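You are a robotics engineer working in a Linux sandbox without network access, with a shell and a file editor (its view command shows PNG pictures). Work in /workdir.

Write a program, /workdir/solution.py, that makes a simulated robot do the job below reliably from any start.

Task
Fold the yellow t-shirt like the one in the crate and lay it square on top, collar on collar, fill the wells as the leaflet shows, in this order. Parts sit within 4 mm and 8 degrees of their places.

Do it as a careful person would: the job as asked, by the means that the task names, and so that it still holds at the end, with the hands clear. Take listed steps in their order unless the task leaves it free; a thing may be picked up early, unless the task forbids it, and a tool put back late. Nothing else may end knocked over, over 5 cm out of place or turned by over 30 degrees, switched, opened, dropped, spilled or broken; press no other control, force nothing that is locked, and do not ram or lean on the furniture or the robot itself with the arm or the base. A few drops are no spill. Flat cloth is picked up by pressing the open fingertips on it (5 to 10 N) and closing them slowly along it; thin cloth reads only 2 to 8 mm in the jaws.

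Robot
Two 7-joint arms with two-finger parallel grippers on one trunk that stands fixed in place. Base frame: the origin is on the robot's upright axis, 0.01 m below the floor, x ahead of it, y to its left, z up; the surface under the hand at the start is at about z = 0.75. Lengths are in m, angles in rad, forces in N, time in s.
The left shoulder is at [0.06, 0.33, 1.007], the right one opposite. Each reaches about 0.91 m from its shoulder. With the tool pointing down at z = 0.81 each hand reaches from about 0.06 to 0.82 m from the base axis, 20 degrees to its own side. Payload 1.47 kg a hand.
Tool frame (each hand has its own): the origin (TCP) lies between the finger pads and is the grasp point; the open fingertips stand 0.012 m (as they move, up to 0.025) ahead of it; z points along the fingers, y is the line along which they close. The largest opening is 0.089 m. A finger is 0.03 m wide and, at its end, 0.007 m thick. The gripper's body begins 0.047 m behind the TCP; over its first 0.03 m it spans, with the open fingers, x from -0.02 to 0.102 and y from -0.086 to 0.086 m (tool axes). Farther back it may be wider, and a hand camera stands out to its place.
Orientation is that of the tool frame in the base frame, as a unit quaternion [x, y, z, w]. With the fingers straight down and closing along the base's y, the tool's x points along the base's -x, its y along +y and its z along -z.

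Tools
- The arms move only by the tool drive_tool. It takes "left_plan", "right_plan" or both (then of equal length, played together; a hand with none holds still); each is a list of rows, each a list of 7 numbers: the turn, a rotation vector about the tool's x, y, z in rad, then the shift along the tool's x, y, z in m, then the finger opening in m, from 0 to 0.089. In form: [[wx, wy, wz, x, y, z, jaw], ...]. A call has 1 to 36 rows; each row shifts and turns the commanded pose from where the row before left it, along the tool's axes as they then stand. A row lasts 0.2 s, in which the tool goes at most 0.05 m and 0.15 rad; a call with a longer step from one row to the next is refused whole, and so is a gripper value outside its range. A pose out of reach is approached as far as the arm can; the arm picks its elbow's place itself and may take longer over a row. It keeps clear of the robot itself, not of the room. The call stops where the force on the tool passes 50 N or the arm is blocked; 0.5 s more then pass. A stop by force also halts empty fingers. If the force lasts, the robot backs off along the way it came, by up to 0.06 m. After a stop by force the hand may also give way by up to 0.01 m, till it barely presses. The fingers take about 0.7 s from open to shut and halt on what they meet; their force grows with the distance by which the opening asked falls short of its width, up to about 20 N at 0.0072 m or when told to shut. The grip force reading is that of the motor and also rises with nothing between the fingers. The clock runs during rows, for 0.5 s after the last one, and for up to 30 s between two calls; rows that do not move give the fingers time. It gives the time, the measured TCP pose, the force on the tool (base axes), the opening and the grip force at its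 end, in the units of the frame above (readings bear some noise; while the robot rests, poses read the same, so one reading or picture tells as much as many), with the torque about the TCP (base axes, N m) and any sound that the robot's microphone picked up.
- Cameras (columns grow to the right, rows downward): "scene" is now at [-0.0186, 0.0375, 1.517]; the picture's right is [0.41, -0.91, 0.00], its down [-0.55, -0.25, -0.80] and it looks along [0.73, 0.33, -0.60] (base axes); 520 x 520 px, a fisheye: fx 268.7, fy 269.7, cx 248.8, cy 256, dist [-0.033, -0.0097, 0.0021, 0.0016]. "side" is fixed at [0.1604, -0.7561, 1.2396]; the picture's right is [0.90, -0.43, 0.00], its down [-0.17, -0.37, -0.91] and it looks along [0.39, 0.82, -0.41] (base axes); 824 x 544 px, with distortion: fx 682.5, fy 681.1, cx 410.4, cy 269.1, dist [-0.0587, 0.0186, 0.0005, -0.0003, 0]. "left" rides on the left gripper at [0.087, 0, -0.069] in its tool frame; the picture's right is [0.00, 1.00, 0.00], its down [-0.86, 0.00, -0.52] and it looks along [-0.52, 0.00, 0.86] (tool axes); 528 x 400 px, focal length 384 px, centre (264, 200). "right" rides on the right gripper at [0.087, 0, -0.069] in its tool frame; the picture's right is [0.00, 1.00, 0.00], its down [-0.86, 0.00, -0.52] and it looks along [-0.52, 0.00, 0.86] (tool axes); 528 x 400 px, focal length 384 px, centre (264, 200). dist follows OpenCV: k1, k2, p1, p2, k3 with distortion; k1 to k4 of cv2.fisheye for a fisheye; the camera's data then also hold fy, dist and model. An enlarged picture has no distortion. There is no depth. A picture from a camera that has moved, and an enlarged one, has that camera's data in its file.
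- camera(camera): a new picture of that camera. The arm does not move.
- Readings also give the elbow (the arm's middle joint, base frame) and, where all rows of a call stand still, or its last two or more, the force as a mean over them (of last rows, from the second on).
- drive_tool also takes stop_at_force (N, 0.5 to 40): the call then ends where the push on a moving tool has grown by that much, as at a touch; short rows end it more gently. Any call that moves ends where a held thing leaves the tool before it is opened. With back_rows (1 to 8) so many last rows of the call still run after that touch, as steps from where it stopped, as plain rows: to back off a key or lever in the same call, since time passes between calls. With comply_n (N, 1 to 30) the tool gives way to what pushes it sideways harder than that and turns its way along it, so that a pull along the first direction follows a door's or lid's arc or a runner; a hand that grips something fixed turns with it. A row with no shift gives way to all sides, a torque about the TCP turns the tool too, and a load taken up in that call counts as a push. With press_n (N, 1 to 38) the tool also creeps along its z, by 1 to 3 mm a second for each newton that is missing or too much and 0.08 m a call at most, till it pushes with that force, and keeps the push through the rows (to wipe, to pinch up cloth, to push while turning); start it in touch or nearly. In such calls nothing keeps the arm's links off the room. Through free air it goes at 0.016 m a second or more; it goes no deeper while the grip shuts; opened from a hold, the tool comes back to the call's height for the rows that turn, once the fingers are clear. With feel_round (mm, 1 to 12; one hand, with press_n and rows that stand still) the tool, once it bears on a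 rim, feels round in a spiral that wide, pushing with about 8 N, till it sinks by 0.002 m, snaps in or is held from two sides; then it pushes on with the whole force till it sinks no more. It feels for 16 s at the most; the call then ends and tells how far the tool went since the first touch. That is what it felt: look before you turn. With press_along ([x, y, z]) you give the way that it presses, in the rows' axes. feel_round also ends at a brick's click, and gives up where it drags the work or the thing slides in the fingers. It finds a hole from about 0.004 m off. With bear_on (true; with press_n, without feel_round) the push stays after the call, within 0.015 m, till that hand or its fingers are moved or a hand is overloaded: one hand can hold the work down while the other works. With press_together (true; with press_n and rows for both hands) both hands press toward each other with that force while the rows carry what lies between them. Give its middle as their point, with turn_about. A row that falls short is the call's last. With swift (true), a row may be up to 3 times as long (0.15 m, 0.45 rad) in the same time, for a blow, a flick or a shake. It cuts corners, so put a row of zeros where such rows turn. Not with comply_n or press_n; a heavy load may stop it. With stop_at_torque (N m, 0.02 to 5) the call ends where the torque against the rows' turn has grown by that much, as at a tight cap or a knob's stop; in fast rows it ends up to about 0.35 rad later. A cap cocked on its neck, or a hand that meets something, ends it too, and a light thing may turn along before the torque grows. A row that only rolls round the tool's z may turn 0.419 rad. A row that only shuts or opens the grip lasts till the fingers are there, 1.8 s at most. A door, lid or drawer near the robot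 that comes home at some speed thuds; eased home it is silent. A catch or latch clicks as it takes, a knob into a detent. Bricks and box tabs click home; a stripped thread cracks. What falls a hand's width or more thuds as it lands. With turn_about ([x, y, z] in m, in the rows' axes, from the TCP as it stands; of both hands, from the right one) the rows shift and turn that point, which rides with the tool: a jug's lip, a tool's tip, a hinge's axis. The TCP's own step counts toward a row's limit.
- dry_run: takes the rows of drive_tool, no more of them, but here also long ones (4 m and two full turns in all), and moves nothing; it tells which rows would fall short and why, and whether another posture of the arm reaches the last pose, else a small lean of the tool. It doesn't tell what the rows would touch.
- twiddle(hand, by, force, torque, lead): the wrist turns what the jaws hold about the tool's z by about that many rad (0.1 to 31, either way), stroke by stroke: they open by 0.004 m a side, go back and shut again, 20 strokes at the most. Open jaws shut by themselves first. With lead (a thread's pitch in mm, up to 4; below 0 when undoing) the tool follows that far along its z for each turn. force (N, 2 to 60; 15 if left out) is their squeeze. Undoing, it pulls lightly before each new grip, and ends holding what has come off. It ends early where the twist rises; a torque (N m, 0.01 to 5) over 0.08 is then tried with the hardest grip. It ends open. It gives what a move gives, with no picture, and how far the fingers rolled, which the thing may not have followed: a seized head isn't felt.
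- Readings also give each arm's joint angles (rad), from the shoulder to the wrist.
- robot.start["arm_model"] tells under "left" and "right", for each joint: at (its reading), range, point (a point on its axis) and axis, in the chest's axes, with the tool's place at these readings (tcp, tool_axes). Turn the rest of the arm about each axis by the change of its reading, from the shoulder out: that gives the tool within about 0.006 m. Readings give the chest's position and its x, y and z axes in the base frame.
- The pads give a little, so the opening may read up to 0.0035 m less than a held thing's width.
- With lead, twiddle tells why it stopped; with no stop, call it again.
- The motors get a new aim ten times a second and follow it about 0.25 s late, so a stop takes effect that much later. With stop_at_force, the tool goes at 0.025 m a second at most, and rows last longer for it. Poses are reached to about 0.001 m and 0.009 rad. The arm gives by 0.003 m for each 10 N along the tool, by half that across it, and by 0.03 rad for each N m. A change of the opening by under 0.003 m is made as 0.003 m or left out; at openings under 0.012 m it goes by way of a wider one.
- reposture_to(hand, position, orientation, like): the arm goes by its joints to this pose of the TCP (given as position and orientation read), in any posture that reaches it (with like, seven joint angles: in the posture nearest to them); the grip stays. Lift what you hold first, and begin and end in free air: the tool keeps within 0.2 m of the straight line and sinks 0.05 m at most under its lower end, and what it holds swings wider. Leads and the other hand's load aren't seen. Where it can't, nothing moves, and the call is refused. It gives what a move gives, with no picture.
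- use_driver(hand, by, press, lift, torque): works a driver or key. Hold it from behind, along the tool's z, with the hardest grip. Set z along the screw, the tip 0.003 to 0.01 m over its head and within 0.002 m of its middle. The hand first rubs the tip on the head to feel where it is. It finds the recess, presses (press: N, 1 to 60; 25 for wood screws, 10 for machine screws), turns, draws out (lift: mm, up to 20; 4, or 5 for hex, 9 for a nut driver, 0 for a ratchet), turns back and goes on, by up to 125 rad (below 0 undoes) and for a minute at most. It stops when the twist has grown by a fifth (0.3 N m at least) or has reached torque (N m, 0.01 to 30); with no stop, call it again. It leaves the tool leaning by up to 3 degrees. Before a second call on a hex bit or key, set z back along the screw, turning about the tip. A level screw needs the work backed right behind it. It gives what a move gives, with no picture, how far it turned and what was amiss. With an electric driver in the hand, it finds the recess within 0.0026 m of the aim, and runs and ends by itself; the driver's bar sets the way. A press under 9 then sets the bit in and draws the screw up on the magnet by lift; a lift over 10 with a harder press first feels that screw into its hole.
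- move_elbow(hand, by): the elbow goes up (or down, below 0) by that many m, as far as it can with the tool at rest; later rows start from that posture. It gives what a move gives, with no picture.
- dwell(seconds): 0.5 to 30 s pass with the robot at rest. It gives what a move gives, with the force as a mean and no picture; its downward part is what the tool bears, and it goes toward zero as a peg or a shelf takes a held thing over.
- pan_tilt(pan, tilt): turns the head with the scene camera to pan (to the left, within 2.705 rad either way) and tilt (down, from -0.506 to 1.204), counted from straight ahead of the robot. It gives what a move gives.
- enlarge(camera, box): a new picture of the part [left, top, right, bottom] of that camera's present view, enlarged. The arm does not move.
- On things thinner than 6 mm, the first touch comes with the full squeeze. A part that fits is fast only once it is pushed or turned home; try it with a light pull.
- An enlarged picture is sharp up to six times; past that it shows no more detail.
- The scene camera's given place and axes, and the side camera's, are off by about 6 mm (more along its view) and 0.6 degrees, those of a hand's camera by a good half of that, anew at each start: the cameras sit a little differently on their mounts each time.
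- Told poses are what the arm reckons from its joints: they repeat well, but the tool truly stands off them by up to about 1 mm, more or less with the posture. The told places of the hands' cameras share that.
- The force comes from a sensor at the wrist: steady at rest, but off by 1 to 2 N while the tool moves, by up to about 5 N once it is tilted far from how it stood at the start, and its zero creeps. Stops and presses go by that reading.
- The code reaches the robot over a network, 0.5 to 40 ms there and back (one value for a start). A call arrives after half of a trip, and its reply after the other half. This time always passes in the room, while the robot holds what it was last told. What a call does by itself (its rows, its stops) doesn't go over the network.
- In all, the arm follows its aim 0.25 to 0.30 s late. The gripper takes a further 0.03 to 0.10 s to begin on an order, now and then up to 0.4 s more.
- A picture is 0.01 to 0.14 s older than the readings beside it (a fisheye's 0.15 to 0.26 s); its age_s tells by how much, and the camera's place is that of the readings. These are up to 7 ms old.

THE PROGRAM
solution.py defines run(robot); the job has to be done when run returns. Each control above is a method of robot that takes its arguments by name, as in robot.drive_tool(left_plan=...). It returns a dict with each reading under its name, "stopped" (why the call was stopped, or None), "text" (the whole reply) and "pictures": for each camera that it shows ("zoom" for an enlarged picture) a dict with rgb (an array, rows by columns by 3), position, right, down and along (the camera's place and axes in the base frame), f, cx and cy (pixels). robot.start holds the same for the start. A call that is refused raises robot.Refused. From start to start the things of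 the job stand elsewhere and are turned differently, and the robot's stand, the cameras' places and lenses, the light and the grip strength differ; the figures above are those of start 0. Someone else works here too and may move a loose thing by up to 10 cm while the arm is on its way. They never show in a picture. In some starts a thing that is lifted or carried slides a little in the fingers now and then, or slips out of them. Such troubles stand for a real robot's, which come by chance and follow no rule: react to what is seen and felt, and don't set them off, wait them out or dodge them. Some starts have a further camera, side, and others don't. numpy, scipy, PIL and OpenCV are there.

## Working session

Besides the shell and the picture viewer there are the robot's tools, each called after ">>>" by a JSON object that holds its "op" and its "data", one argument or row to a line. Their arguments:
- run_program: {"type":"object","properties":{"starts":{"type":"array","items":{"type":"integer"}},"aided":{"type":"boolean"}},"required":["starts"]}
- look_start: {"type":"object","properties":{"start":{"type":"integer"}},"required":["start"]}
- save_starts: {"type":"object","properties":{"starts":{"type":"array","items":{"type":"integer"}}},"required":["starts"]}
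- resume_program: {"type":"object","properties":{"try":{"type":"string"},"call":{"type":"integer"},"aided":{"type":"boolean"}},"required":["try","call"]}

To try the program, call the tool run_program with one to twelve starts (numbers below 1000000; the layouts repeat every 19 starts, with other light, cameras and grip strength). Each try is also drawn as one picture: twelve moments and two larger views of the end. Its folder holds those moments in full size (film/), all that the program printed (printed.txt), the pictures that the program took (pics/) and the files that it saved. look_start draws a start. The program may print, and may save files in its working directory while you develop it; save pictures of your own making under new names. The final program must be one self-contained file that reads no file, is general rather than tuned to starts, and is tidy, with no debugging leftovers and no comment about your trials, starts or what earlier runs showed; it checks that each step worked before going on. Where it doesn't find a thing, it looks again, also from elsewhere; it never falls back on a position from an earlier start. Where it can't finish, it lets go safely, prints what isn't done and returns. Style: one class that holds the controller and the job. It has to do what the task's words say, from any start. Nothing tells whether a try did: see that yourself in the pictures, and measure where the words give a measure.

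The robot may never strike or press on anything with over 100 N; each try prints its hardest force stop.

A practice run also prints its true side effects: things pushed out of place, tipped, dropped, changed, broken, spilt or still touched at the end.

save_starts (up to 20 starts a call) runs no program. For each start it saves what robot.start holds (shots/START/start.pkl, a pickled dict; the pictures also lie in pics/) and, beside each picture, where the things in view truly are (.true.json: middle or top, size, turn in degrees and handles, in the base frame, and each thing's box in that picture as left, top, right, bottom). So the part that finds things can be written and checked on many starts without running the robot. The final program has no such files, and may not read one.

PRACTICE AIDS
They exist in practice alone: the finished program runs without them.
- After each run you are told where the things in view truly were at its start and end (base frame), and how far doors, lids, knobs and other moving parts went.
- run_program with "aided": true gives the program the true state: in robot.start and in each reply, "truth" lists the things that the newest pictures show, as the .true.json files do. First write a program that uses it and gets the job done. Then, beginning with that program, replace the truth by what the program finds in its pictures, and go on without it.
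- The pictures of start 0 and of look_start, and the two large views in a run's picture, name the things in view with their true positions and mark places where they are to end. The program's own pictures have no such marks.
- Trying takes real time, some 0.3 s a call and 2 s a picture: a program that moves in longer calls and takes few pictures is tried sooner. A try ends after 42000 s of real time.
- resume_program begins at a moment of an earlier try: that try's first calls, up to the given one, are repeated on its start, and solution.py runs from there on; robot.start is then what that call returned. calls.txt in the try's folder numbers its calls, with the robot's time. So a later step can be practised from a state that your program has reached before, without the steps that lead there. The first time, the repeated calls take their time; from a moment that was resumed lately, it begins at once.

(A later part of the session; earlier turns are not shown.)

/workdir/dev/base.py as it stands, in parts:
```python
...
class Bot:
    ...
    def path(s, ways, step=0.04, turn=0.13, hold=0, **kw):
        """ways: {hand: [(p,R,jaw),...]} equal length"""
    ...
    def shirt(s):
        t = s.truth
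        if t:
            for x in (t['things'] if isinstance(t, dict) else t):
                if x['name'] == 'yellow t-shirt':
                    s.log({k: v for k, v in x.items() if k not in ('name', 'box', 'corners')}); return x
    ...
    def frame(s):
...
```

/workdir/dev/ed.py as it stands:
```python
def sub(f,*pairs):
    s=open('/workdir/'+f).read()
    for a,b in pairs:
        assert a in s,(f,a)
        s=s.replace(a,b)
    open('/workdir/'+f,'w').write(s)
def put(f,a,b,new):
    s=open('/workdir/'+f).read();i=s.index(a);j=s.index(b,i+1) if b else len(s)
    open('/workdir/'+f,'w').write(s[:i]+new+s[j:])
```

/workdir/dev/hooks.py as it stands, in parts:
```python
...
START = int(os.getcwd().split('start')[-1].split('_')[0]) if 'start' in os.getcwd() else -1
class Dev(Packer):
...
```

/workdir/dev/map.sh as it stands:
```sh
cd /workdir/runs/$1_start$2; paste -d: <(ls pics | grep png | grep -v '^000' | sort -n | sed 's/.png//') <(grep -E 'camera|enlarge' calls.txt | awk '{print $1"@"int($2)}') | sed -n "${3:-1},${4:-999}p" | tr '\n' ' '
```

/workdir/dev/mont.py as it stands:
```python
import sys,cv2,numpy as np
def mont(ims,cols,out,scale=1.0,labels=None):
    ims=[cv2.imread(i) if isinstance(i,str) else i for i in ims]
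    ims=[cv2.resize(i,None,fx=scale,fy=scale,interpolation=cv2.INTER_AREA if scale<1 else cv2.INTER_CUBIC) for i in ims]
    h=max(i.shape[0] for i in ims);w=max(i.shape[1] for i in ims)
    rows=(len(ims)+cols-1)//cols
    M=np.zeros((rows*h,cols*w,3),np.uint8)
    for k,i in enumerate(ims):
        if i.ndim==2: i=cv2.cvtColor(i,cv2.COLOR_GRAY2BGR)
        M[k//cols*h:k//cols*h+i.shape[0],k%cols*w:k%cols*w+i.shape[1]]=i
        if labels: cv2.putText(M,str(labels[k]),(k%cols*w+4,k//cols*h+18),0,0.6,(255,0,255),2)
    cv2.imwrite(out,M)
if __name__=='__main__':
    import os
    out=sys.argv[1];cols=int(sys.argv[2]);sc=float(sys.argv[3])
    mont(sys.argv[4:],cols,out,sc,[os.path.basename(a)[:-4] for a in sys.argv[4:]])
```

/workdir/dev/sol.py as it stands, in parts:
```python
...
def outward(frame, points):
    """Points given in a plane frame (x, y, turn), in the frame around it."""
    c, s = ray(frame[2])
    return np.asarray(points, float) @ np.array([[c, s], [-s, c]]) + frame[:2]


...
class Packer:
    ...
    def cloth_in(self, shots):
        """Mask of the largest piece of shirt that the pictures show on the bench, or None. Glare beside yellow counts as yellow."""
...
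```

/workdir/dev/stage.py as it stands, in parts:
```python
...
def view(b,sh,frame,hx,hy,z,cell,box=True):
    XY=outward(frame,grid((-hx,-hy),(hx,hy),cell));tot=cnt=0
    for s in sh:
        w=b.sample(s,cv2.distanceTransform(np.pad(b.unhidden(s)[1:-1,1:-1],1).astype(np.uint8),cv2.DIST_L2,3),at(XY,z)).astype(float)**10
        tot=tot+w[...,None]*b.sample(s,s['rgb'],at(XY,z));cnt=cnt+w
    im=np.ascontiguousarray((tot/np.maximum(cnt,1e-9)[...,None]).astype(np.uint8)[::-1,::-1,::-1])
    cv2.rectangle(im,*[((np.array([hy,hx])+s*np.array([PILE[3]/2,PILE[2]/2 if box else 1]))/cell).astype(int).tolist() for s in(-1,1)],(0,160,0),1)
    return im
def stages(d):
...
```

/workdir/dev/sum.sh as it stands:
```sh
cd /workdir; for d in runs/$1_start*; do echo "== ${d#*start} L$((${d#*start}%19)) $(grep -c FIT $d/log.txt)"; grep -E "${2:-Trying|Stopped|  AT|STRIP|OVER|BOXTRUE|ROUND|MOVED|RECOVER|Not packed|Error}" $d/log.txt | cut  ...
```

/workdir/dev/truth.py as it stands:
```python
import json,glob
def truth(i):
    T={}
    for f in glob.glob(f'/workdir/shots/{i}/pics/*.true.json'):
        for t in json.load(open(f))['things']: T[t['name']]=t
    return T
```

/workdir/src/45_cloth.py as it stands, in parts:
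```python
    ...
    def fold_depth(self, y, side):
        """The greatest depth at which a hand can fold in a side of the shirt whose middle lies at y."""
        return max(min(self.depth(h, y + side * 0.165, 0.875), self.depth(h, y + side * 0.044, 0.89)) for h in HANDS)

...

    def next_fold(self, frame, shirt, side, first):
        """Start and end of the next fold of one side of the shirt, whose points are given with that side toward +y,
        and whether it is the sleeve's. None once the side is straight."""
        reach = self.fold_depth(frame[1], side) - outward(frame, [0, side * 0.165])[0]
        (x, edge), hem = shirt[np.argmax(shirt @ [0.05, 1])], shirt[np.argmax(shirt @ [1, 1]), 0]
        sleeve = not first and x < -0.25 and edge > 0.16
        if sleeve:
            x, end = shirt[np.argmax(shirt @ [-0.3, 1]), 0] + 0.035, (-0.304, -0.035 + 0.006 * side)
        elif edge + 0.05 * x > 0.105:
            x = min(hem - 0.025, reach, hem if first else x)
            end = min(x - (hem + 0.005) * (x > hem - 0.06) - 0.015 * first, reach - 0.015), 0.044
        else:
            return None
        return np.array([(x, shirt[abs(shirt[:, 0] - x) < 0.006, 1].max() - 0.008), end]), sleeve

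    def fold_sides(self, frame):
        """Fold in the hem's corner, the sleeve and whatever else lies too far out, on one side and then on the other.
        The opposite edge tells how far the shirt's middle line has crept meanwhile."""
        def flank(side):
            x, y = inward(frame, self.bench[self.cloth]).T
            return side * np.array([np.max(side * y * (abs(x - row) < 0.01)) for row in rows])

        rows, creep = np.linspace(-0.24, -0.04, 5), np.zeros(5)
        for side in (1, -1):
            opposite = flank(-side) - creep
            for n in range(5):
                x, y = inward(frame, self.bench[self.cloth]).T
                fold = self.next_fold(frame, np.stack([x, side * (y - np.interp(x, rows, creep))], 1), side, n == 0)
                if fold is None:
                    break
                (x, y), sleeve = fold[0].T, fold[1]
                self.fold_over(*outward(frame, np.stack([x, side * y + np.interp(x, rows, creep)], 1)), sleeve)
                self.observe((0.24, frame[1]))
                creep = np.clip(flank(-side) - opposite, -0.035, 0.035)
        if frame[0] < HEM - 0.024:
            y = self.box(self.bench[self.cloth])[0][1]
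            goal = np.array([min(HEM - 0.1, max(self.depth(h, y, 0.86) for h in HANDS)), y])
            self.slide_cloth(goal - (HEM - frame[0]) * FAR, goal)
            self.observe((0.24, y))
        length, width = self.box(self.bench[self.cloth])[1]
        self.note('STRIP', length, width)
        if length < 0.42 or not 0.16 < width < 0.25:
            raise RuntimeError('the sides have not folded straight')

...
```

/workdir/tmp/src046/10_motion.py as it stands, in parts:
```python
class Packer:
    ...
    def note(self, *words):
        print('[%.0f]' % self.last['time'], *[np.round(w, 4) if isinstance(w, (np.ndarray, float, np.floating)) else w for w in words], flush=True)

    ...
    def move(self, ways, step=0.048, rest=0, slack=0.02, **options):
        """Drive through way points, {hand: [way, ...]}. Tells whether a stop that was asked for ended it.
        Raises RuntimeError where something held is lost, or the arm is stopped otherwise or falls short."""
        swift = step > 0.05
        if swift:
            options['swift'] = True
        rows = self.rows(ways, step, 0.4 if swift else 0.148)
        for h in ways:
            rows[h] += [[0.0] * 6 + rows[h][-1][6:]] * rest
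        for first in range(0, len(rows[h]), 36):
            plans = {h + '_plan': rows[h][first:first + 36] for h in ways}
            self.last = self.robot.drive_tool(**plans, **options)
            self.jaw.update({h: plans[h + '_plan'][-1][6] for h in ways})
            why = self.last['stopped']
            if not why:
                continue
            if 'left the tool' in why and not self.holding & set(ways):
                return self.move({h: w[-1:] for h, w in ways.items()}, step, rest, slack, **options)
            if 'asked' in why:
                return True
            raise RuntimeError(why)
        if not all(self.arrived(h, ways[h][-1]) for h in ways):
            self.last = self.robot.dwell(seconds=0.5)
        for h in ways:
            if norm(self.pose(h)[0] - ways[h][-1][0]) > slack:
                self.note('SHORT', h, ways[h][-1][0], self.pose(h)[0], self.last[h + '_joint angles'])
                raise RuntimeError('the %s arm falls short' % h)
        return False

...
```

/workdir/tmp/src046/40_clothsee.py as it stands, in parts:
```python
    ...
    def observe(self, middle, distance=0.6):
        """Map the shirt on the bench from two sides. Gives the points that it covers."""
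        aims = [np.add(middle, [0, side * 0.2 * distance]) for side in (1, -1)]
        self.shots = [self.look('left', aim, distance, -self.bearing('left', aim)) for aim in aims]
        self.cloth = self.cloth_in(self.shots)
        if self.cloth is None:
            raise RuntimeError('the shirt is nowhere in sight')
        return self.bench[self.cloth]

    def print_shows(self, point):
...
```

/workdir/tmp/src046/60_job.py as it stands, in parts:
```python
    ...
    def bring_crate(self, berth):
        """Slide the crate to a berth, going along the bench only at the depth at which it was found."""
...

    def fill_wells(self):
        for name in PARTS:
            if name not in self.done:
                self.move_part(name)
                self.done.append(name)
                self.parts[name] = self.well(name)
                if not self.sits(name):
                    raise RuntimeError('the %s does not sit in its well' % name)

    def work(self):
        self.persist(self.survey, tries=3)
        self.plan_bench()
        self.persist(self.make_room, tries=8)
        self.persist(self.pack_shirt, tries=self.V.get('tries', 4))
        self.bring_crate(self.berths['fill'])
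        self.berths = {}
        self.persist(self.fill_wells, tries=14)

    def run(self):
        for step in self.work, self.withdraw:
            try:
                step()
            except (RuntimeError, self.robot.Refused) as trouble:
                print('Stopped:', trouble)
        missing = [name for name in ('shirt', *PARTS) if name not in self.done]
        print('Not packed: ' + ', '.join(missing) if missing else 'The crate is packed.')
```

```bash
cd /workdir && python dev/stands.py | grep -E "^(13|11|6) "; grep -h "PLAN" runs/045_start1343/log.txt; grep -E "pinch|grip|Trying" runs/045_start1343/log.txt | head -8 | cut -c1-200; cat dev/off.py; bash dev/map.sh 047 2006 20 60
```

```text
6 (-2 -46 56 -43 -10)x8:5060 (-2 -41 71 -38 5)x1:5003
11 (-4 -40 33 -35 -33)x8:5065
13 (-5 -37 37 -32 -29)x13:6150 (-5 -47 37 -42 -29)x2:6074 (-5 -57 27 -52 -39)x2:6017
[84] PLAN 0.0 -0.12 0.0 0.3064 0.2664 0.452
[139] grip nut tin right [ 0. -0. -1.] 0.0551 16.2
[173] grip coffee tin right [ 0. -0. -1.] 0.0513 17.2
[210] grip honey jar right [ 0. -0. -1.] 0.0432 16.4
[246] grip soap carton right [-0.0506  0.1921 -0.9801] 0.0279 16.1
Trying again: stopped in row 15 (right hand): the held thing left the tool; the commanded pose is now the measured one
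[312] grip soap carton right [ 0.0197  0.1977 -0.9801] 0.0279 16.4
[343] pinch {'left': ([0.266, 0.536], [-0.26, 0.25], 0.002)}
[375] pinch {'left': ([0.232, 0.672], [-0.2, 0.35], 0.0027), 'right': ([0.154, 0.243], [0.0, 0.45], 0.0041)}
import sys,json,glob,pickle,os;sys.path.insert(0,'/workdir/dev')
os.system('cd /workdir; cat src/[0-9]*.py > dev/sol.py')
from sol import *
from mont import mont
np.set_printoptions(precision=4,suppress=True,linewidth=170)
class Fake: start={}
def shot(f):
    d=json.load(open(f[:-4]+'.json'))
    return dict(hand=f[:-4].split('_')[-1],rgb=cv2.imread(f)[...,::-1].copy(),f=d['f'],position=np.array(d['position']),centre=np.array([d['cx'],d['cy']])-0.5,axes=np.array([d['right'],d['down'],d['along']]).T,n=int(f.split('/')[-1].split('_')[0]))
def shots(run):
    return sorted([shot(f) for f in glob.glob(f'/workdir/runs/{run}/pics/*t.png') if '/000_' not in f],key=lambda s:s['n'])
def show(ims,cols,sc=1,lab=None):
    mont([np.ascontiguousarray((i if i.ndim==3 else np.dstack([i]*3))[...,::-1]).astype(np.uint8) for i in ims],cols,'/workdir/tmp/a.png',sc,[str(x) for x in lab] if lab else ['']*len(ims))
from truth import truth
def cal17(s):
    D=pickle.load(open(f'/workdir/runs/017_start{s}/d.pkl','rb'));b=Packer(Fake);F=D['F'];T=truth(s);Z=[]
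    for h in HANDS:
        t = outward(F, [-0.15, -0.08] if h == 'right' else [-0.15, 0.25]); sh = b.shoulder(h)[:2]; t = sh + unit(t - sh) * min(norm(t - sh), 0.62)
        Z.append(b.calibrate(h,D[h],t))
    b.origin[2]+=np.mean(Z)
    return b,D,T,Z
def cal20(s):
    D=pickle.load(open(f'/workdir/runs/020_start{s}/d.pkl','rb'));b=Packer(Fake);F=D['F'];T=truth(s if s!=101 else 6)
    b.origin[:2] = outward(F, [-0.28, 0.185]); b.axes = Rotation.from_euler('z', F[2])
    Z=[b.calibrate(h,D[h],D['t'+h]) for h in HANDS]
    b.origin[2]+=np.mean(Z)
    return b,D,T,Z
def old(f):
    d=pickle.load(open(f,'rb'));b=Packer(Fake);b.origin=np.array([*d['o'],d['zt']]);b.axes=Rotation.from_euler('z',d['a']);b.crate=np.array([.29,-.185,0])
    S=[dict(hand='left',rgb=np.ascontiguousarray(p['rgb']),f=p['f'],position=np.array(p['position']),centre=np.array([p['cx'],p['cy']])-0.5,axes=np.array([p['right'],p['down'],p['along']]).T) for p in d['pics']]
    return b,S,b.local(d['truth']['own_corners']+[d['truth']['neck']])[:,:2]
101_left:85@101 107_right:90@112 112_right:94@119 116_right:97@124 131_right:110@143 136_right:114@150 139_right:117@155 157_left:132@178 161_left:136@181 175_left:147@203 179_left:151@206 208_right:176@255 213_right:180@261 216_right:183@262 219_right:186@264 223_left:190@268 228_left:194@277 232_left:198@280 247_left:212@307 252_left:216@312 266_left:229@336 270_left:233@339 292_left:252@374 296_left:256@378 307_zoom:266@400 319_left:277@418 323_left:281@423 334_zoom:291@443 346_left:302@461 350_left:306@465 365_left:320@491 369_left:324@496 390_left:344@532 394_left:348@537 405_zoom:358@560 417_left:369@577 421_left:373@582 454_left:404@636 458_left:408@640 471_left:421@664 476_left:425@669 
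```

```bash
cd /workdir && cat > dev/rounds.py <<'E'
"""rounds.py GLOB cols [drop] : all views of the cloth before the folds (clean runs)"""
from stage import *
cols=int(sys.argv[2]);cell=0.8*cols/1900;ims=[]
for pat in sys.argv[1].split(','):
    for d in sorted(glob.glob('/workdir/runs/'+pat)):
        st=stages(d)
        if not st: continue
        b,obs,pk,sh=st;M=[b.cloth_in(o) for o in obs];last=max(k for k,m in enumerate(M) if m is not None and m.sum()*4e-6>0.162)
        y=b.bench[M[last]].mean(0)[1]
        for k,o in list(enumerate(obs))[2:last+1]:
            im=view(b,o,np.array([0.27,y+0.04,0]),0.28,0.4,0.005,cell,0);cv2.putText(im,d.split('start')[-1]+' '+o[0]['name'][:-5],(3,14),0,0.5,(255,0,255),2);ims.append(im)
ims+=[0*ims[0]]*(-len(ims)%cols)
cv2.imwrite('/workdir/tmp/a.png',np.vstack([np.hstack(ims[i:i+cols]) for i in range(0,len(ims),cols)]))
E
python dev/rounds.py '047_*' 9 && echo ok
```

```text
Traceback (most recent call last):
  File "/workdir/dev/rounds.py", line 8, in <module>
    b,obs,pk,sh=st;M=[b.cloth_in(o) for o in obs];last=max(k for k,m in enumerate(M) if m is not None and m.sum()*4e-6>0.162)
                                                       ~~~^^^^^^^^^^^^^^^^^^^^^^^^^^^^^^^^^^^^^^^^^^^^^^^^^^^^^^^^^^^^^^^^^^^
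ValueError: max() iterable argument is empty
```

View /workdir/tmp/a.png

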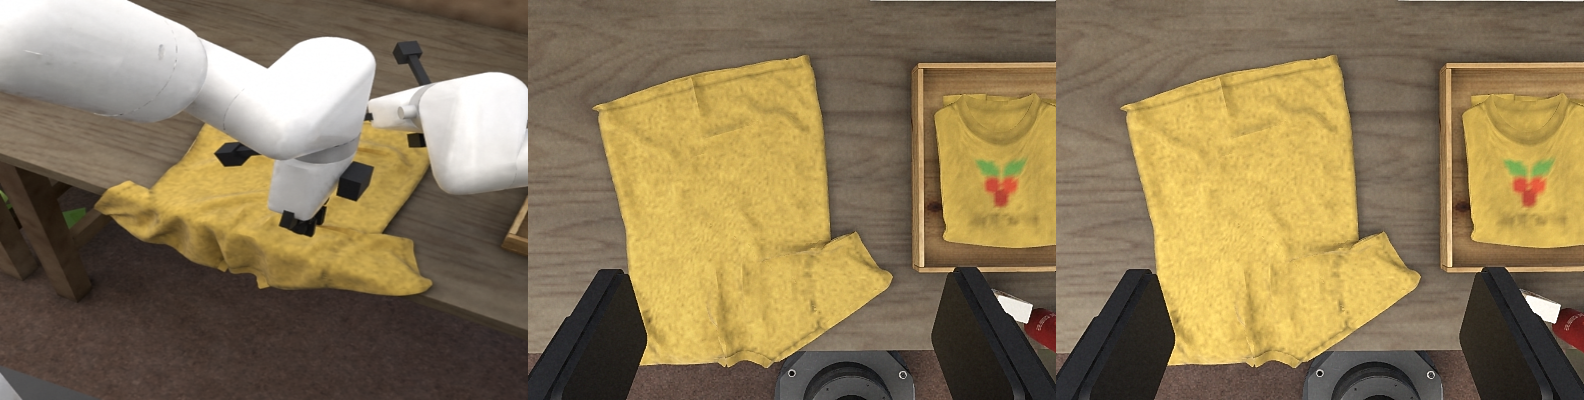

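```bash
cd /workdir && sed -i 's/last=max(k for k,m in enumerate(M) if m is not None and m.sum()\*4e-6>0.162)/A=np.array([0 if m is None else m.sum() for m in M]);last=np.flatnonzero(A>0.95*A.max())[-1]/' dev/rounds.py && python dev/rounds.py '047_*' 9 && echo ok
```

```text
ok
```

View /workdir/tmp/a.png

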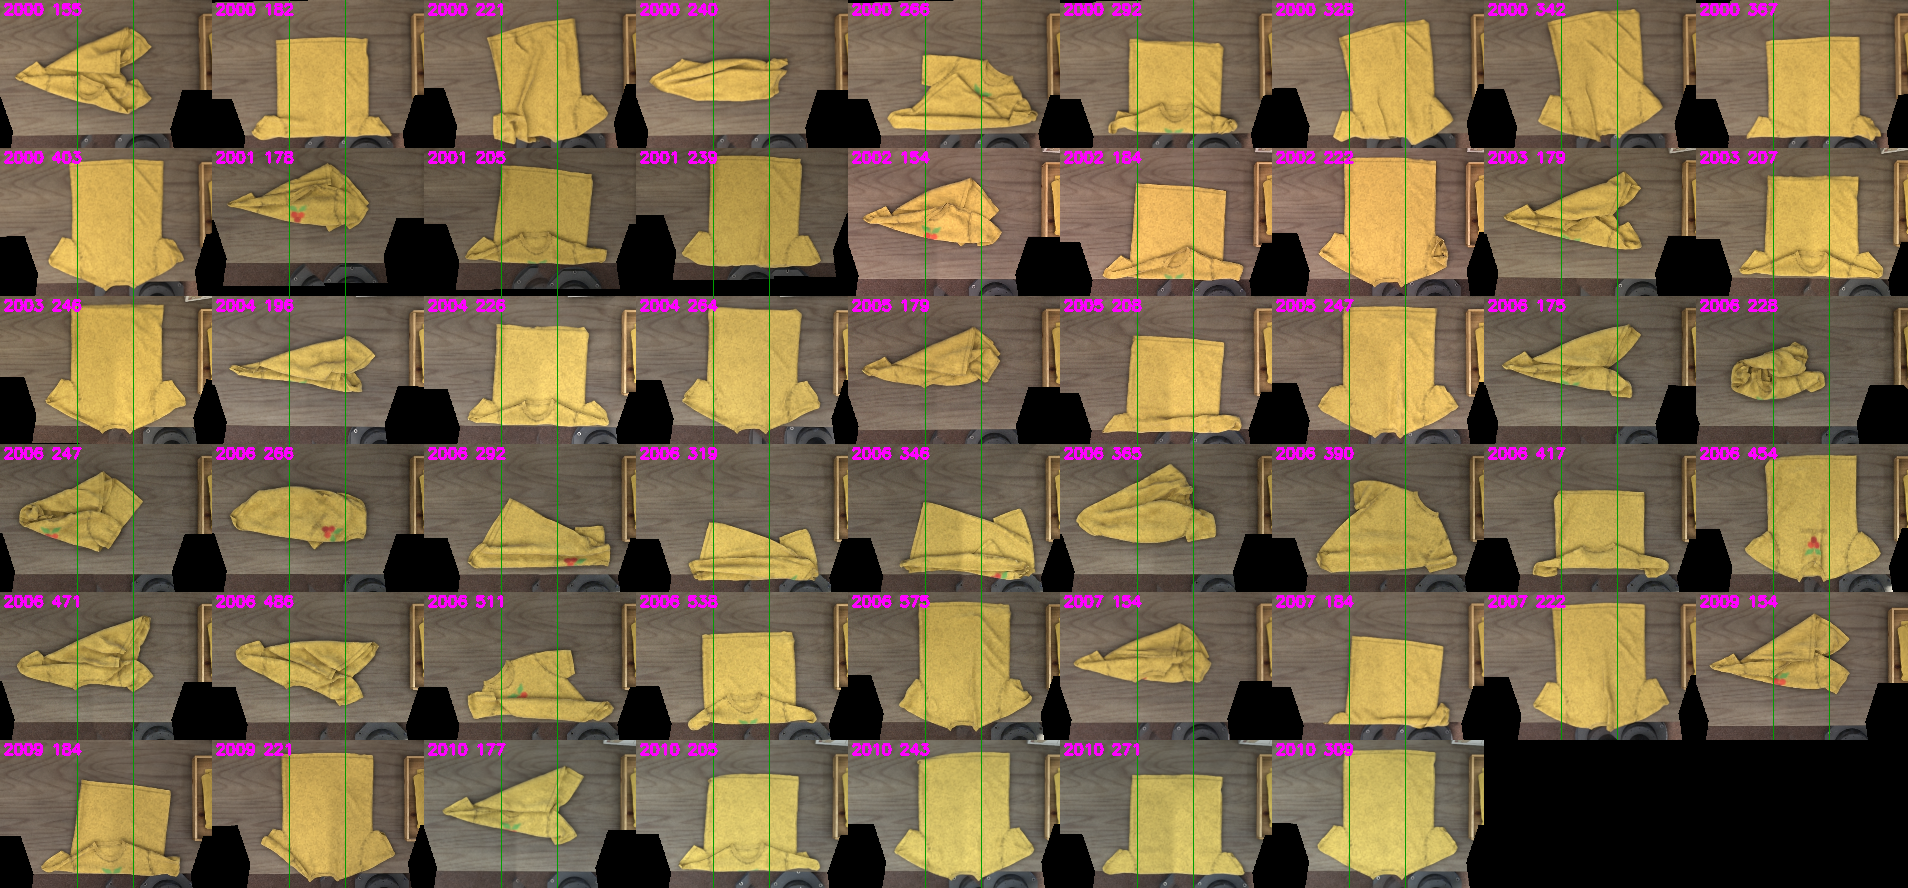

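```bash
cd /workdir && python - <<'E'
import glob,re,numpy as np
num=lambda s:[float(x) for x in re.findall(r'-?\d+\.?\d*(?:e-?\d+)?',s)]
R=[]
for d in sorted(glob.glob('runs/03[5-9]_*')+glob.glob('runs/04[0-6]_*')):
    try:L=[l for l in open(d+'/log.txt') if 'TRUE' not in l]
    except:continue
    for i in range(len(L)-3):
        if 'FIT' in L[i] and 'touch right' in L[i+1] and 'touch left' in L[i+2] and 'FIT' in L[i+3]:
            a,r,l,b=(num(x)[1:] for x in L[i:i+4])
            if abs(a[2])<0.2:R.append((l[2]*1000,r[2]*1000,l[3],a[0],b[0],b[2],b[3],int(d.split('start')[1])))
R=np.array(sorted(R));print(len(R))
np.set_printoptions(precision=3,suppress=True,linewidth=150)
for c in np.array_split(R,6):print(c[:,:7].mean(0),'max turn',c[:,5].max())
print(R[R[:,5]>0.08])
E
sed -n 152,176p runs/047_start2006/calls.txt | tr '\n' ';'; ls runs/047_start2006/film
```

```text
83
[1.643 2.55  1.2   0.352 0.418 0.151 0.011] max turn 1.7379
[2.207 2.614 1.307 0.357 0.45  0.004 0.009] max turn 0.1551
[2.614 2.564 1.493 0.351 0.449 0.006 0.009] max turn 0.0763
[3.021 2.75  1.321 0.366 0.452 0.005 0.007] max turn 0.1135
[3.607 2.25  1.4   0.341 0.453 0.002 0.01 ] max turn 0.0662
[4.838 2.862 1.608 0.348 0.452 0.028 0.008] max turn 0.158
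[[  -0.1      1.7      0.9      0.362    0.039    1.738    0.022   80.   ]
 [   1.9      2.5      1.1      0.35     0.417    0.203    0.015 5061.   ]
 [   2.       2.7      1.3      0.363    0.425    0.155    0.016 1343.   ]
 [   3.       2.5      1.8      0.341    0.427    0.114    0.012 1465.   ]
 [   4.9      3.4      1.5      0.359    0.416    0.158    0.016 5074.   ]]
152 209.7 s reposture_to;153 213.9 s reposture_to;154 215.0 s drive_tool;155 216.0 s dwell;156 218.7 s drive_tool;157 221.7 s drive_tool;158 223.2 s drive_tool;159 225.3 s drive_tool;160 226.3 s dwell;161 227.4 s drive_tool;162 228.5 s drive_tool;163 230.0 s drive_tool;164 233.7 s reposture_to;165 234.8 s drive_tool;166 241.9 s drive_tool;167 244.5 s drive_tool;168 245.6 s drive_tool;169 246.7 s drive_tool;170 247.5 s drive_tool;171 249.6 s reposture_to;172 250.7 s drive_tool;173 253.0 s reposture_to;174 254.9 s drive_tool;175 255.6 s drive_tool;176 255.6 s camera;00_0s.png
01_36s.png
02_88s.png
03_131s.png
04_210s.png
05_295s.png
06_459s.png
07_632s.png
08_782s.png
09_914s.png
10_1125s.png
11_1248s.png
```

```bash
cd /workdir && cat > tmp/e.py <<'E'
import sys; sys.path.insert(0,'dev')
from ed import *
put('src/45_cloth.py','    def next_fold','    def fold_sides','''    def next_fold(self, frame, shirt, side, count):
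        """Start and end of the next fold, after so many, of one side of the shirt, whose points are given with that side
        toward +y, and whether it is the sleeve's. None once the side is straight."""
        reach = self.fold_depth(frame[1], side) - outward(frame, [0, side * 0.165])[0]
        (x, edge), hem, first = shirt[np.argmax(shirt @ [0.05, 1])], shirt[np.argmax(shirt @ [1, 1]), 0], count == 0
        sleeve = not first and x < -0.25 and edge > 0.16
        self.note('EDGE', side, count, x, edge)
        if sleeve:
            x, end = shirt[np.argmax(shirt @ [-0.3, 1]), 0] + 0.035, (-0.304, -0.035 + 0.006 * side)
        elif edge + 0.05 * x > (0.092 if count == 2 else 0.105):
            x = min(hem - 0.025, reach, hem if first else x)
            end = min(x - (hem + 0.005) * (x > hem - 0.06) - 0.015 * first, reach - 0.015), np.interp(edge, (0.12, 0.15), (self.V.get('mid', 0.065), 0.044))
        else:
            return None
        return np.array([(x, shirt[abs(shirt[:, 0] - x) < 0.006, 1].max() - 0.008), end]), sleeve

''')
sub('src/45_cloth.py',("side, n == 0)","side, n)"))
sub('src/10_motion.py',("self.last[h + '_joint angles'])\n                raise","self.last[h + '_joint angles'], self.last['text'][:400])\n                raise"))
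sub('src/40_clothsee.py',("""        self.cloth = self.cloth_in(self.shots)
        if self.cloth is None:
            raise RuntimeError('the shirt is nowhere in sight')
        return self.bench[self.cloth]""","""        cloth = self.cloth_in(self.shots)
        if cloth is None:
            raise RuntimeError('the shirt is nowhere in sight')
        self.cloth = cloth
        return self.bench[cloth]"""))
sub('src/60_job.py',("""        self.bring_crate(self.berths['fill'])
        self.berths = {}
        self.persist""","""        self.return_crate()
        self.persist"""),
("""    def fill_wells(self):""","""    def return_crate(self):
        if self.berths:
            self.bring_crate(self.berths['fill'])
        self.berths = {}

    def fill_wells(self):"""),
("for step in self.work, self.withdraw:","for step in self.work, self.withdraw, self.return_crate, self.withdraw:"))
E
python tmp/e.py; cat > dev/d8.py <<'E'

def run(robot):
    b = Dev(robot)
    b.V = dict(rounds=9, tries=2, mid=(0.06, 0.07)[START % 2])
    b.note(b.V)
    b.run()
E
sh mk.sh dev/hooks.py dev/d8.py dev/tail.py
```

```text
(no output)
```

>>> {"op": "run_program", "data": {
  "starts": [2000,2006,2011,6074,5052,2012,2013,2033,2015,2035,2017,2018],
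  "aided": true
}}

```text
start 2000: the program ran to its end; ended at 1019 s after 683 calls; force stops 0; side effects: none; picture: runs/051_start2000/film.png
truly, at the start (base frame, m): yellow t-shirt middle [0.538, 0.395, 0.767], its own corners (two of the hem, then the upper outer ends) [[0.483, 0.374, 0.746], [0.511, 0.419, 0.743], [0.547, 0.361, 0.742], [0.542, 0.541, 0.748]], the middle of its top edge [0.58, 0.431, 0.743], 21% lying open; coffee tin middle [0.506, -0.328, 0.788], turned 65.0 degrees; honey jar middle [0.484, -0.128, 0.773], turned -164.0 degrees; nut tin middle [0.595, -0.529, 0.769], turned 84.0 degrees; soap carton middle [0.477, -0.244, 0.776], turned -68.0 degrees; folded yellow t-shirt middle [0.708, -0.233, 0.759], turned -88.0 degrees; gift crate middle [0.713, -0.282, 0.759], turned -87.0 degrees
truly, at the end (base frame, m): yellow t-shirt middle [0.705, -0.228, 0.782], its own corners (two of the hem, then the upper outer ends) [[0.799, -0.203, 0.779], [0.804, -0.267, 0.778], [0.759, -0.18, 0.778], [0.723, -0.252, 0.778]], the middle of its top edge [0.819, -0.216, 0.777], 28% lying open; coffee tin middle [0.614, -0.416, 0.796], turned 113.0 degrees; honey jar middle [0.686, -0.413, 0.781], turned 136.0 degrees; nut tin middle [0.759, -0.408, 0.777], turned 114.0 degrees; soap carton middle [0.83, -0.403, 0.784], turned 4.0 degrees

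start 2006: the program ran to its end; ended at 791 s after 550 calls; force stops 0; side effects: none; picture: runs/051_start2006/film.png
truly, at the start (base frame, m): yellow t-shirt middle [0.705, 0.412, 0.775], its own corners (two of the hem, then the upper outer ends) [[0.646, 0.411, 0.754], [0.687, 0.445, 0.75], [0.702, 0.377, 0.75], [0.758, 0.548, 0.756]], the middle of its top edge [0.757, 0.433, 0.75], 20% lying open; coffee tin middle [0.44, -0.295, 0.796], turned 148.0 degrees; honey jar middle [0.51, 0.009, 0.781], turned 116.0 degrees; nut tin middle [0.447, -0.385, 0.777], turned 163.0 degrees; soap carton middle [0.498, -0.098, 0.784], turned 44.0 degrees
truly, at the end (base frame, m): yellow t-shirt middle [0.695, -0.186, 0.79], its own corners (two of the hem, then the upper outer ends) [[0.802, -0.152, 0.786], [0.783, -0.239, 0.786], [0.7, -0.193, 0.792], [0.72, -0.233, 0.79]], the middle of its top edge [0.808, -0.188, 0.785], 26% lying open; coffee tin middle [0.588, -0.356, 0.804], turned 134.0 degrees; honey jar middle [0.659, -0.362, 0.789], turned 56.0 degrees; nut tin middle [0.731, -0.366, 0.785], turned 164.0 degrees; soap carton middle [0.804, -0.371, 0.792], turned -3.0 degrees

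start 2011: the program ran to its end; ended at 454 s after 324 calls; force stops 0; side effects: none; picture: runs/051_start2011/film.png
truly, at the start (base frame, m): yellow t-shirt middle [0.749, 0.433, 0.757], its own corners (two of the hem, then the upper outer ends) [[0.69, 0.421, 0.736], [0.726, 0.462, 0.732], [0.752, 0.398, 0.732], [0.777, 0.576, 0.737]], the middle of its top edge [0.796, 0.462, 0.732], 20% lying open; coffee tin middle [0.473, -0.254, 0.778], turned 105.0 degrees; honey jar middle [0.522, -0.085, 0.763], turned -67.0 degrees; nut tin middle [0.495, -0.425, 0.758], turned 93.0 degrees; soap carton middle [0.525, -0.177, 0.765], turned -113.0 degrees; gift crate middle [0.718, -0.262, 0.748], turned -96.0 degrees; folded yellow t-shirt middle [0.721, -0.213, 0.749], turned -96.0 degrees
truly, at the end (base frame, m): yellow t-shirt middle [0.691, 0.237, 0.734], its own corners (two of the hem, then the upper outer ends) [[0.957, 0.385, 0.74], [0.919, 0.053, 0.737], [0.546, 0.033, 0.747], [0.592, 0.501, 0.739]], the middle of its top edge [0.476, 0.251, 0.732], 94% lying open; coffee tin middle [0.473, -0.254, 0.778], turned 105.0 degrees; honey jar middle [0.497, -0.337, 0.763], turned -112.0 degrees; nut tin middle [0.495, -0.425, 0.758], turned 93.0 degrees; soap carton middle [0.525, -0.177, 0.765], turned -113.0 degrees

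start 6074: the program ran to its end; ended at 1043 s after 695 calls; force stops 0; side effects: none; picture: runs/051_start6074/film.png
truly, at the start (base frame, m): yellow t-shirt middle [0.77, 0.308, 0.771], its own corners (two of the hem, then the upper outer ends) [[0.71, 0.304, 0.75], [0.75, 0.34, 0.747], [0.768, 0.273, 0.746], [0.814, 0.447, 0.752]], the middle of its top edge [0.82, 0.332, 0.747], 21% lying open; coffee tin middle [0.565, -0.256, 0.792], turned -179.0 degrees; honey jar middle [0.544, -0.14, 0.777], turned -75.0 degrees; nut tin middle [0.51, -0.395, 0.773], turned -109.0 degrees; soap carton middle [0.561, -0.034, 0.78], turned 100.0 degrees
truly, at the end (base frame, m): yellow t-shirt middle [0.752, -0.245, 0.786], its own corners (two of the hem, then the upper outer ends) [[0.857, -0.239, 0.784], [0.862, -0.333, 0.783], [0.766, -0.217, 0.778], [0.746, -0.28, 0.786]], the middle of its top edge [0.86, -0.253, 0.791], 27% lying open; coffee tin middle [0.639, -0.406, 0.8], turned 164.0 degrees; honey jar middle [0.711, -0.415, 0.785], turned -106.0 degrees; nut tin middle [0.782, -0.421, 0.781], turned -109.0 degrees; soap carton middle [0.856, -0.429, 0.788], turned -6.0 degrees

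start 5052: the program ran to its end; ended at 740 s after 501 calls; force stops 0; side effects: none; picture: runs/051_start5052/film.png
truly, at the start (base frame, m): yellow t-shirt middle [0.127, 0.843, 0.775], its own corners (two of the hem, then the upper outer ends) [[0.09, 0.796, 0.754], [0.091, 0.85, 0.75], [0.152, 0.818, 0.75], [0.055, 0.97, 0.756]], the middle of its top edge [0.144, 0.896, 0.75], 20% lying open; coffee tin middle [0.547, 0.236, 0.796], turned -160.0 degrees; honey jar middle [0.353, 0.552, 0.781], turned 167.0 degrees; nut tin middle [0.412, 0.331, 0.776], turned 95.0 degrees; soap carton middle [0.717, 0.165, 0.783], turned -156.0 degrees; folded yellow t-shirt middle [0.599, 0.467, 0.767], turned -43.0 degrees
truly, at the end (base frame, m): yellow t-shirt middle [0.42, 0.551, 0.761], its own corners (two of the hem, then the upper outer ends) [[0.551, 0.721, 0.762], [0.632, 0.684, 0.751], [0.42, 0.416, 0.759], [0.373, 0.467, 0.773]], the middle of its top edge [0.287, 0.384, 0.75], 40% lying open; coffee tin middle [0.103, 1.02, 0.796], turned -54.0 degrees; honey jar middle [-0.035, 0.945, 0.781], turned -133.0 degrees; nut tin middle [-0.143, 0.842, 0.776], turned -145.0 degrees; soap carton middle [-0.052, 0.851, 0.783], turned -133.0 degrees; folded yellow t-shirt middle [0.6, 0.46, 0.767], turned -44.0 degrees; gift crate middle [0.638, 0.427, 0.766], turned -44.0 degrees

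start 2012: the program ran to its end; ended at 893 s after 598 calls; force stops 0; side effects: none; picture: runs/051_start2012/film.png
truly, at the start (base frame, m): yellow t-shirt middle [0.63, 0.654, 0.768], its own corners (two of the hem, then the upper outer ends) [[0.571, 0.647, 0.747], [0.609, 0.685, 0.743], [0.63, 0.619, 0.742], [0.669, 0.795, 0.748]], the middle of its top edge [0.679, 0.68, 0.743], 20% lying open; coffee tin middle [0.498, -0.072, 0.789], turned 155.0 degrees; honey jar middle [0.585, 0.289, 0.774], turned 122.0 degrees; nut tin middle [0.47, 0.091, 0.769], turned 50.0 degrees; soap carton middle [0.568, -0.242, 0.776], turned 159.0 degrees; folded yellow t-shirt middle [0.698, 0.055, 0.76], turned -88.0 degrees; gift crate middle [0.703, 0.005, 0.759], turned -88.0 degrees
truly, at the end (base frame, m): yellow t-shirt middle [0.684, 0.055, 0.782], its own corners (two of the hem, then the upper outer ends) [[0.788, 0.085, 0.784], [0.747, 0.043, 0.778], [0.702, 0.106, 0.779], [0.708, 0.018, 0.783]], the middle of its top edge [0.804, 0.067, 0.778], 27% lying open; coffee tin middle [0.596, -0.13, 0.797], turned 139.0 degrees; honey jar middle [0.668, -0.128, 0.782], turned 92.0 degrees; nut tin middle [0.74, -0.127, 0.777], turned -25.0 degrees; soap carton middle [0.813, -0.125, 0.784], turned -179.0 degrees

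start 2013: the program ran to its end; ended at 918 s after 604 calls; force stops 0; side effects: none; picture: runs/051_start2013/film.png
truly, at the start (base frame, m): yellow t-shirt middle [0.765, 0.374, 0.77], its own corners (two of the hem, then the upper outer ends) [[0.713, 0.346, 0.749], [0.734, 0.395, 0.745], [0.778, 0.342, 0.745], [0.75, 0.519, 0.751]], the middle of its top edge [0.801, 0.416, 0.745], 20% lying open; coffee tin middle [0.542, -0.307, 0.791], turned -84.0 degrees; honey jar middle [0.545, -0.045, 0.776], turned -33.0 degrees; nut tin middle [0.521, -0.49, 0.772], turned -94.0 degrees; soap carton middle [0.53, -0.183, 0.779], turned 57.0 degrees
truly, at the end (base frame, m): yellow t-shirt middle [0.741, -0.215, 0.784], its own corners (two of the hem, then the upper outer ends) [[0.867, -0.195, 0.783], [0.827, -0.265, 0.782], [0.776, -0.165, 0.781], [0.775, -0.246, 0.789]], the middle of its top edge [0.854, -0.238, 0.78], 28% lying open; coffee tin middle [0.629, -0.385, 0.799], turned -99.0 degrees; honey jar middle [0.701, -0.392, 0.784], turned -64.0 degrees; nut tin middle [0.773, -0.399, 0.78], turned -80.0 degrees; soap carton middle [0.845, -0.406, 0.787], turned -5.0 degrees

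start 2033: the program ran to its end; ended at 928 s after 626 calls; force stops 0; side effects: none; picture: runs/051_start2033/film.png
truly, at the start (base frame, m): yellow t-shirt middle [0.575, 0.616, 0.76], its own corners (two of the hem, then the upper outer ends) [[0.525, 0.583, 0.739], [0.542, 0.634, 0.735], [0.591, 0.585, 0.734], [0.545, 0.759, 0.74]], the middle of its top edge [0.606, 0.661, 0.735], 21% lying open; coffee tin middle [0.452, -0.128, 0.781], turned -78.0 degrees; honey jar middle [0.466, 0.191, 0.766], turned 127.0 degrees; nut tin middle [0.476, -0.235, 0.761], turned -69.0 degrees; soap carton middle [0.588, -0.36, 0.768], turned -87.0 degrees; folded yellow t-shirt middle [0.669, 0.007, 0.752], turned -85.0 degrees
truly, at the end (base frame, m): yellow t-shirt middle [0.662, -0.004, 0.774], its own corners (two of the hem, then the upper outer ends) [[0.775, 0.075, 0.78], [0.751, -0.045, 0.77], [0.714, 0.027, 0.776], [0.698, -0.034, 0.78]], the middle of its top edge [0.767, 0.002, 0.769], 27% lying open; coffee tin middle [0.582, -0.181, 0.789], turned -97.0 degrees; honey jar middle [0.653, -0.174, 0.774], turned 98.0 degrees; nut tin middle [0.725, -0.167, 0.769], turned -24.0 degrees; soap carton middle [0.798, -0.16, 0.776], turned 5.0 degrees

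start 2015: the program ran to its end; ended at 1088 s after 738 calls; force stops 0; side effects: none; picture: runs/051_start2015/film.png
truly, at the start (base frame, m): yellow t-shirt middle [0.558, 0.773, 0.762], its own corners (two of the hem, then the upper outer ends) [[0.511, 0.736, 0.741], [0.524, 0.789, 0.738], [0.576, 0.743, 0.737], [0.52, 0.914, 0.743]], the middle of its top edge [0.587, 0.82, 0.738], 20% lying open; coffee tin middle [0.46, 0.071, 0.783], turned -86.0 degrees; honey jar middle [0.518, 0.492, 0.768], turned -10.0 degrees; nut tin middle [0.436, -0.067, 0.764], turned 78.0 degrees; soap carton middle [0.466, 0.167, 0.771], turned -174.0 degrees; gift crate middle [0.66, 0.202, 0.754], turned -85.0 degrees; folded yellow t-shirt middle [0.653, 0.251, 0.754], turned -85.0 degrees
truly, at the end (base frame, m): yellow t-shirt middle [0.641, 0.252, 0.777], its own corners (two of the hem, then the upper outer ends) [[0.726, 0.28, 0.773], [0.724, 0.233, 0.776], [0.678, 0.316, 0.774], [0.69, 0.223, 0.777]], the middle of its top edge [0.759, 0.252, 0.77], 27% lying open; coffee tin middle [0.559, 0.063, 0.791], turned -84.0 degrees; honey jar middle [0.632, 0.068, 0.776], turned -59.0 degrees; nut tin middle [0.704, 0.072, 0.772], turned 107.0 degrees; soap carton middle [0.776, 0.077, 0.779], turned -175.0 degrees

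start 2035: the program ran to its end; ended at 863 s after 588 calls; force stops 0; side effects: none; picture: runs/051_start2035/film.png
truly, at the start (base frame, m): yellow t-shirt middle [0.602, 0.453, 0.765], its own corners (two of the hem, then the upper outer ends) [[0.548, 0.427, 0.744], [0.572, 0.476, 0.74], [0.614, 0.421, 0.739], [0.593, 0.599, 0.745]], the middle of its top edge [0.64, 0.494, 0.74], 20% lying open; coffee tin middle [0.542, -0.255, 0.786], turned 74.0 degrees; honey jar middle [0.542, 0.045, 0.771], turned -117.0 degrees; nut tin middle [0.546, -0.37, 0.766], turned -167.0 degrees; soap carton middle [0.532, -0.102, 0.773], turned -70.0 degrees
truly, at the end (base frame, m): yellow t-shirt middle [0.741, -0.112, 0.778], its own corners (two of the hem, then the upper outer ends) [[0.854, -0.066, 0.776], [0.826, -0.14, 0.775], [0.761, -0.057, 0.777], [0.772, -0.129, 0.782]], the middle of its top edge [0.855, -0.12, 0.773], 29% lying open; coffee tin middle [0.653, -0.3, 0.794], turned 58.0 degrees; honey jar middle [0.725, -0.299, 0.779], turned -145.0 degrees; nut tin middle [0.796, -0.297, 0.774], turned -167.0 degrees; soap carton middle [0.869, -0.295, 0.781], turned -178.0 degrees

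start 2017: the program ran to its end; ended at 962 s after 635 calls; force stops 0; side effects: none; picture: runs/051_start2017/film.png
truly, at the start (base frame, m): yellow t-shirt middle [0.744, 0.413, 0.761], its own corners (two of the hem, then the upper outer ends) [[0.687, 0.395, 0.74], [0.718, 0.439, 0.736], [0.75, 0.378, 0.735], [0.757, 0.558, 0.741]], the middle of its top edge [0.787, 0.447, 0.736], 20% lying open; coffee tin middle [0.545, -0.289, 0.782], turned 40.0 degrees; honey jar middle [0.542, 0.006, 0.767], turned -80.0 degrees; nut tin middle [0.617, -0.496, 0.762], turned 163.0 degrees; soap carton middle [0.553, -0.129, 0.769], turned -69.0 degrees
truly, at the end (base frame, m): yellow t-shirt middle [0.745, -0.178, 0.775], its own corners (two of the hem, then the upper outer ends) [[0.802, -0.186, 0.768], [0.808, -0.198, 0.778], [0.786, -0.132, 0.772], [0.772, -0.23, 0.777]], the middle of its top edge [0.863, -0.163, 0.771], 27% lying open; coffee tin middle [0.656, -0.358, 0.79], turned 39.0 degrees; honey jar middle [0.727, -0.358, 0.775], turned -49.0 degrees; nut tin middle [0.799, -0.358, 0.77], turned 178.0 degrees; soap carton middle [0.872, -0.358, 0.777], turned -180.0 degrees

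start 2018: the program ran to its end; ended at 1118 s after 775 calls; force stops 0; side effects: none; picture: runs/051_start2018/film.png
truly, at the start (base frame, m): yellow t-shirt middle [0.252, 0.736, 0.758], its own corners (two of the hem, then the upper outer ends) [[0.214, 0.69, 0.737], [0.215, 0.744, 0.733], [0.276, 0.712, 0.732], [0.181, 0.864, 0.738]], the middle of its top edge [0.269, 0.789, 0.733], 20% lying open; coffee tin middle [0.815, 0.014, 0.779], turned 116.0 degrees; honey jar middle [0.475, 0.403, 0.764], turned 33.0 degrees; nut tin middle [0.612, 0.112, 0.759], turned 122.0 degrees; soap carton middle [0.434, 0.317, 0.766], turned 46.0 degrees; folded yellow t-shirt middle [0.695, 0.355, 0.75], turned -51.0 degrees; gift crate middle [0.728, 0.318, 0.749], turned -50.0 degrees
truly, at the end (base frame, m): yellow t-shirt middle [0.474, 0.455, 0.746], its own corners (two of the hem, then the upper outer ends) [[0.538, 0.503, 0.739], [0.506, 0.481, 0.741], [0.434, 0.487, 0.74], [0.529, 0.418, 0.754]], the middle of its top edge [0.567, 0.534, 0.737], 22% lying open; coffee tin middle [0.079, 0.803, 0.779], turned -139.0 degrees; honey jar middle [-0.004, 0.839, 0.764], turned 109.0 degrees; nut tin middle [0.233, 0.929, 0.759], turned -149.0 degrees; soap carton middle [0.114, 0.885, 0.766], turned 40.0 degrees
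```

```bash
cd /workdir; bash dev/sum.sh 050 "Trying|Stopped|  AT|STRIP|OVER|ROUND|RECOVER|Not packed|Error|BRUSHED"; grep -h SHORT -A3 runs/050*/log.txt | cut -c1-600 | head -20;  python dev/stage.py '050_*' 3 && echo ok
```

```text
dev/sum.sh: line 1: *%19: arithmetic syntax error: operand expected (error token is "*%19")
grep: runs/050*/log.txt: No such file or directory
Traceback (most recent call last):
  File "/workdir/dev/stage.py", line 46, in <module>
    ims+=[0*ims[0]]*(-len(ims)%cols)
            ~~~^^^
IndexError: list index out of range
```

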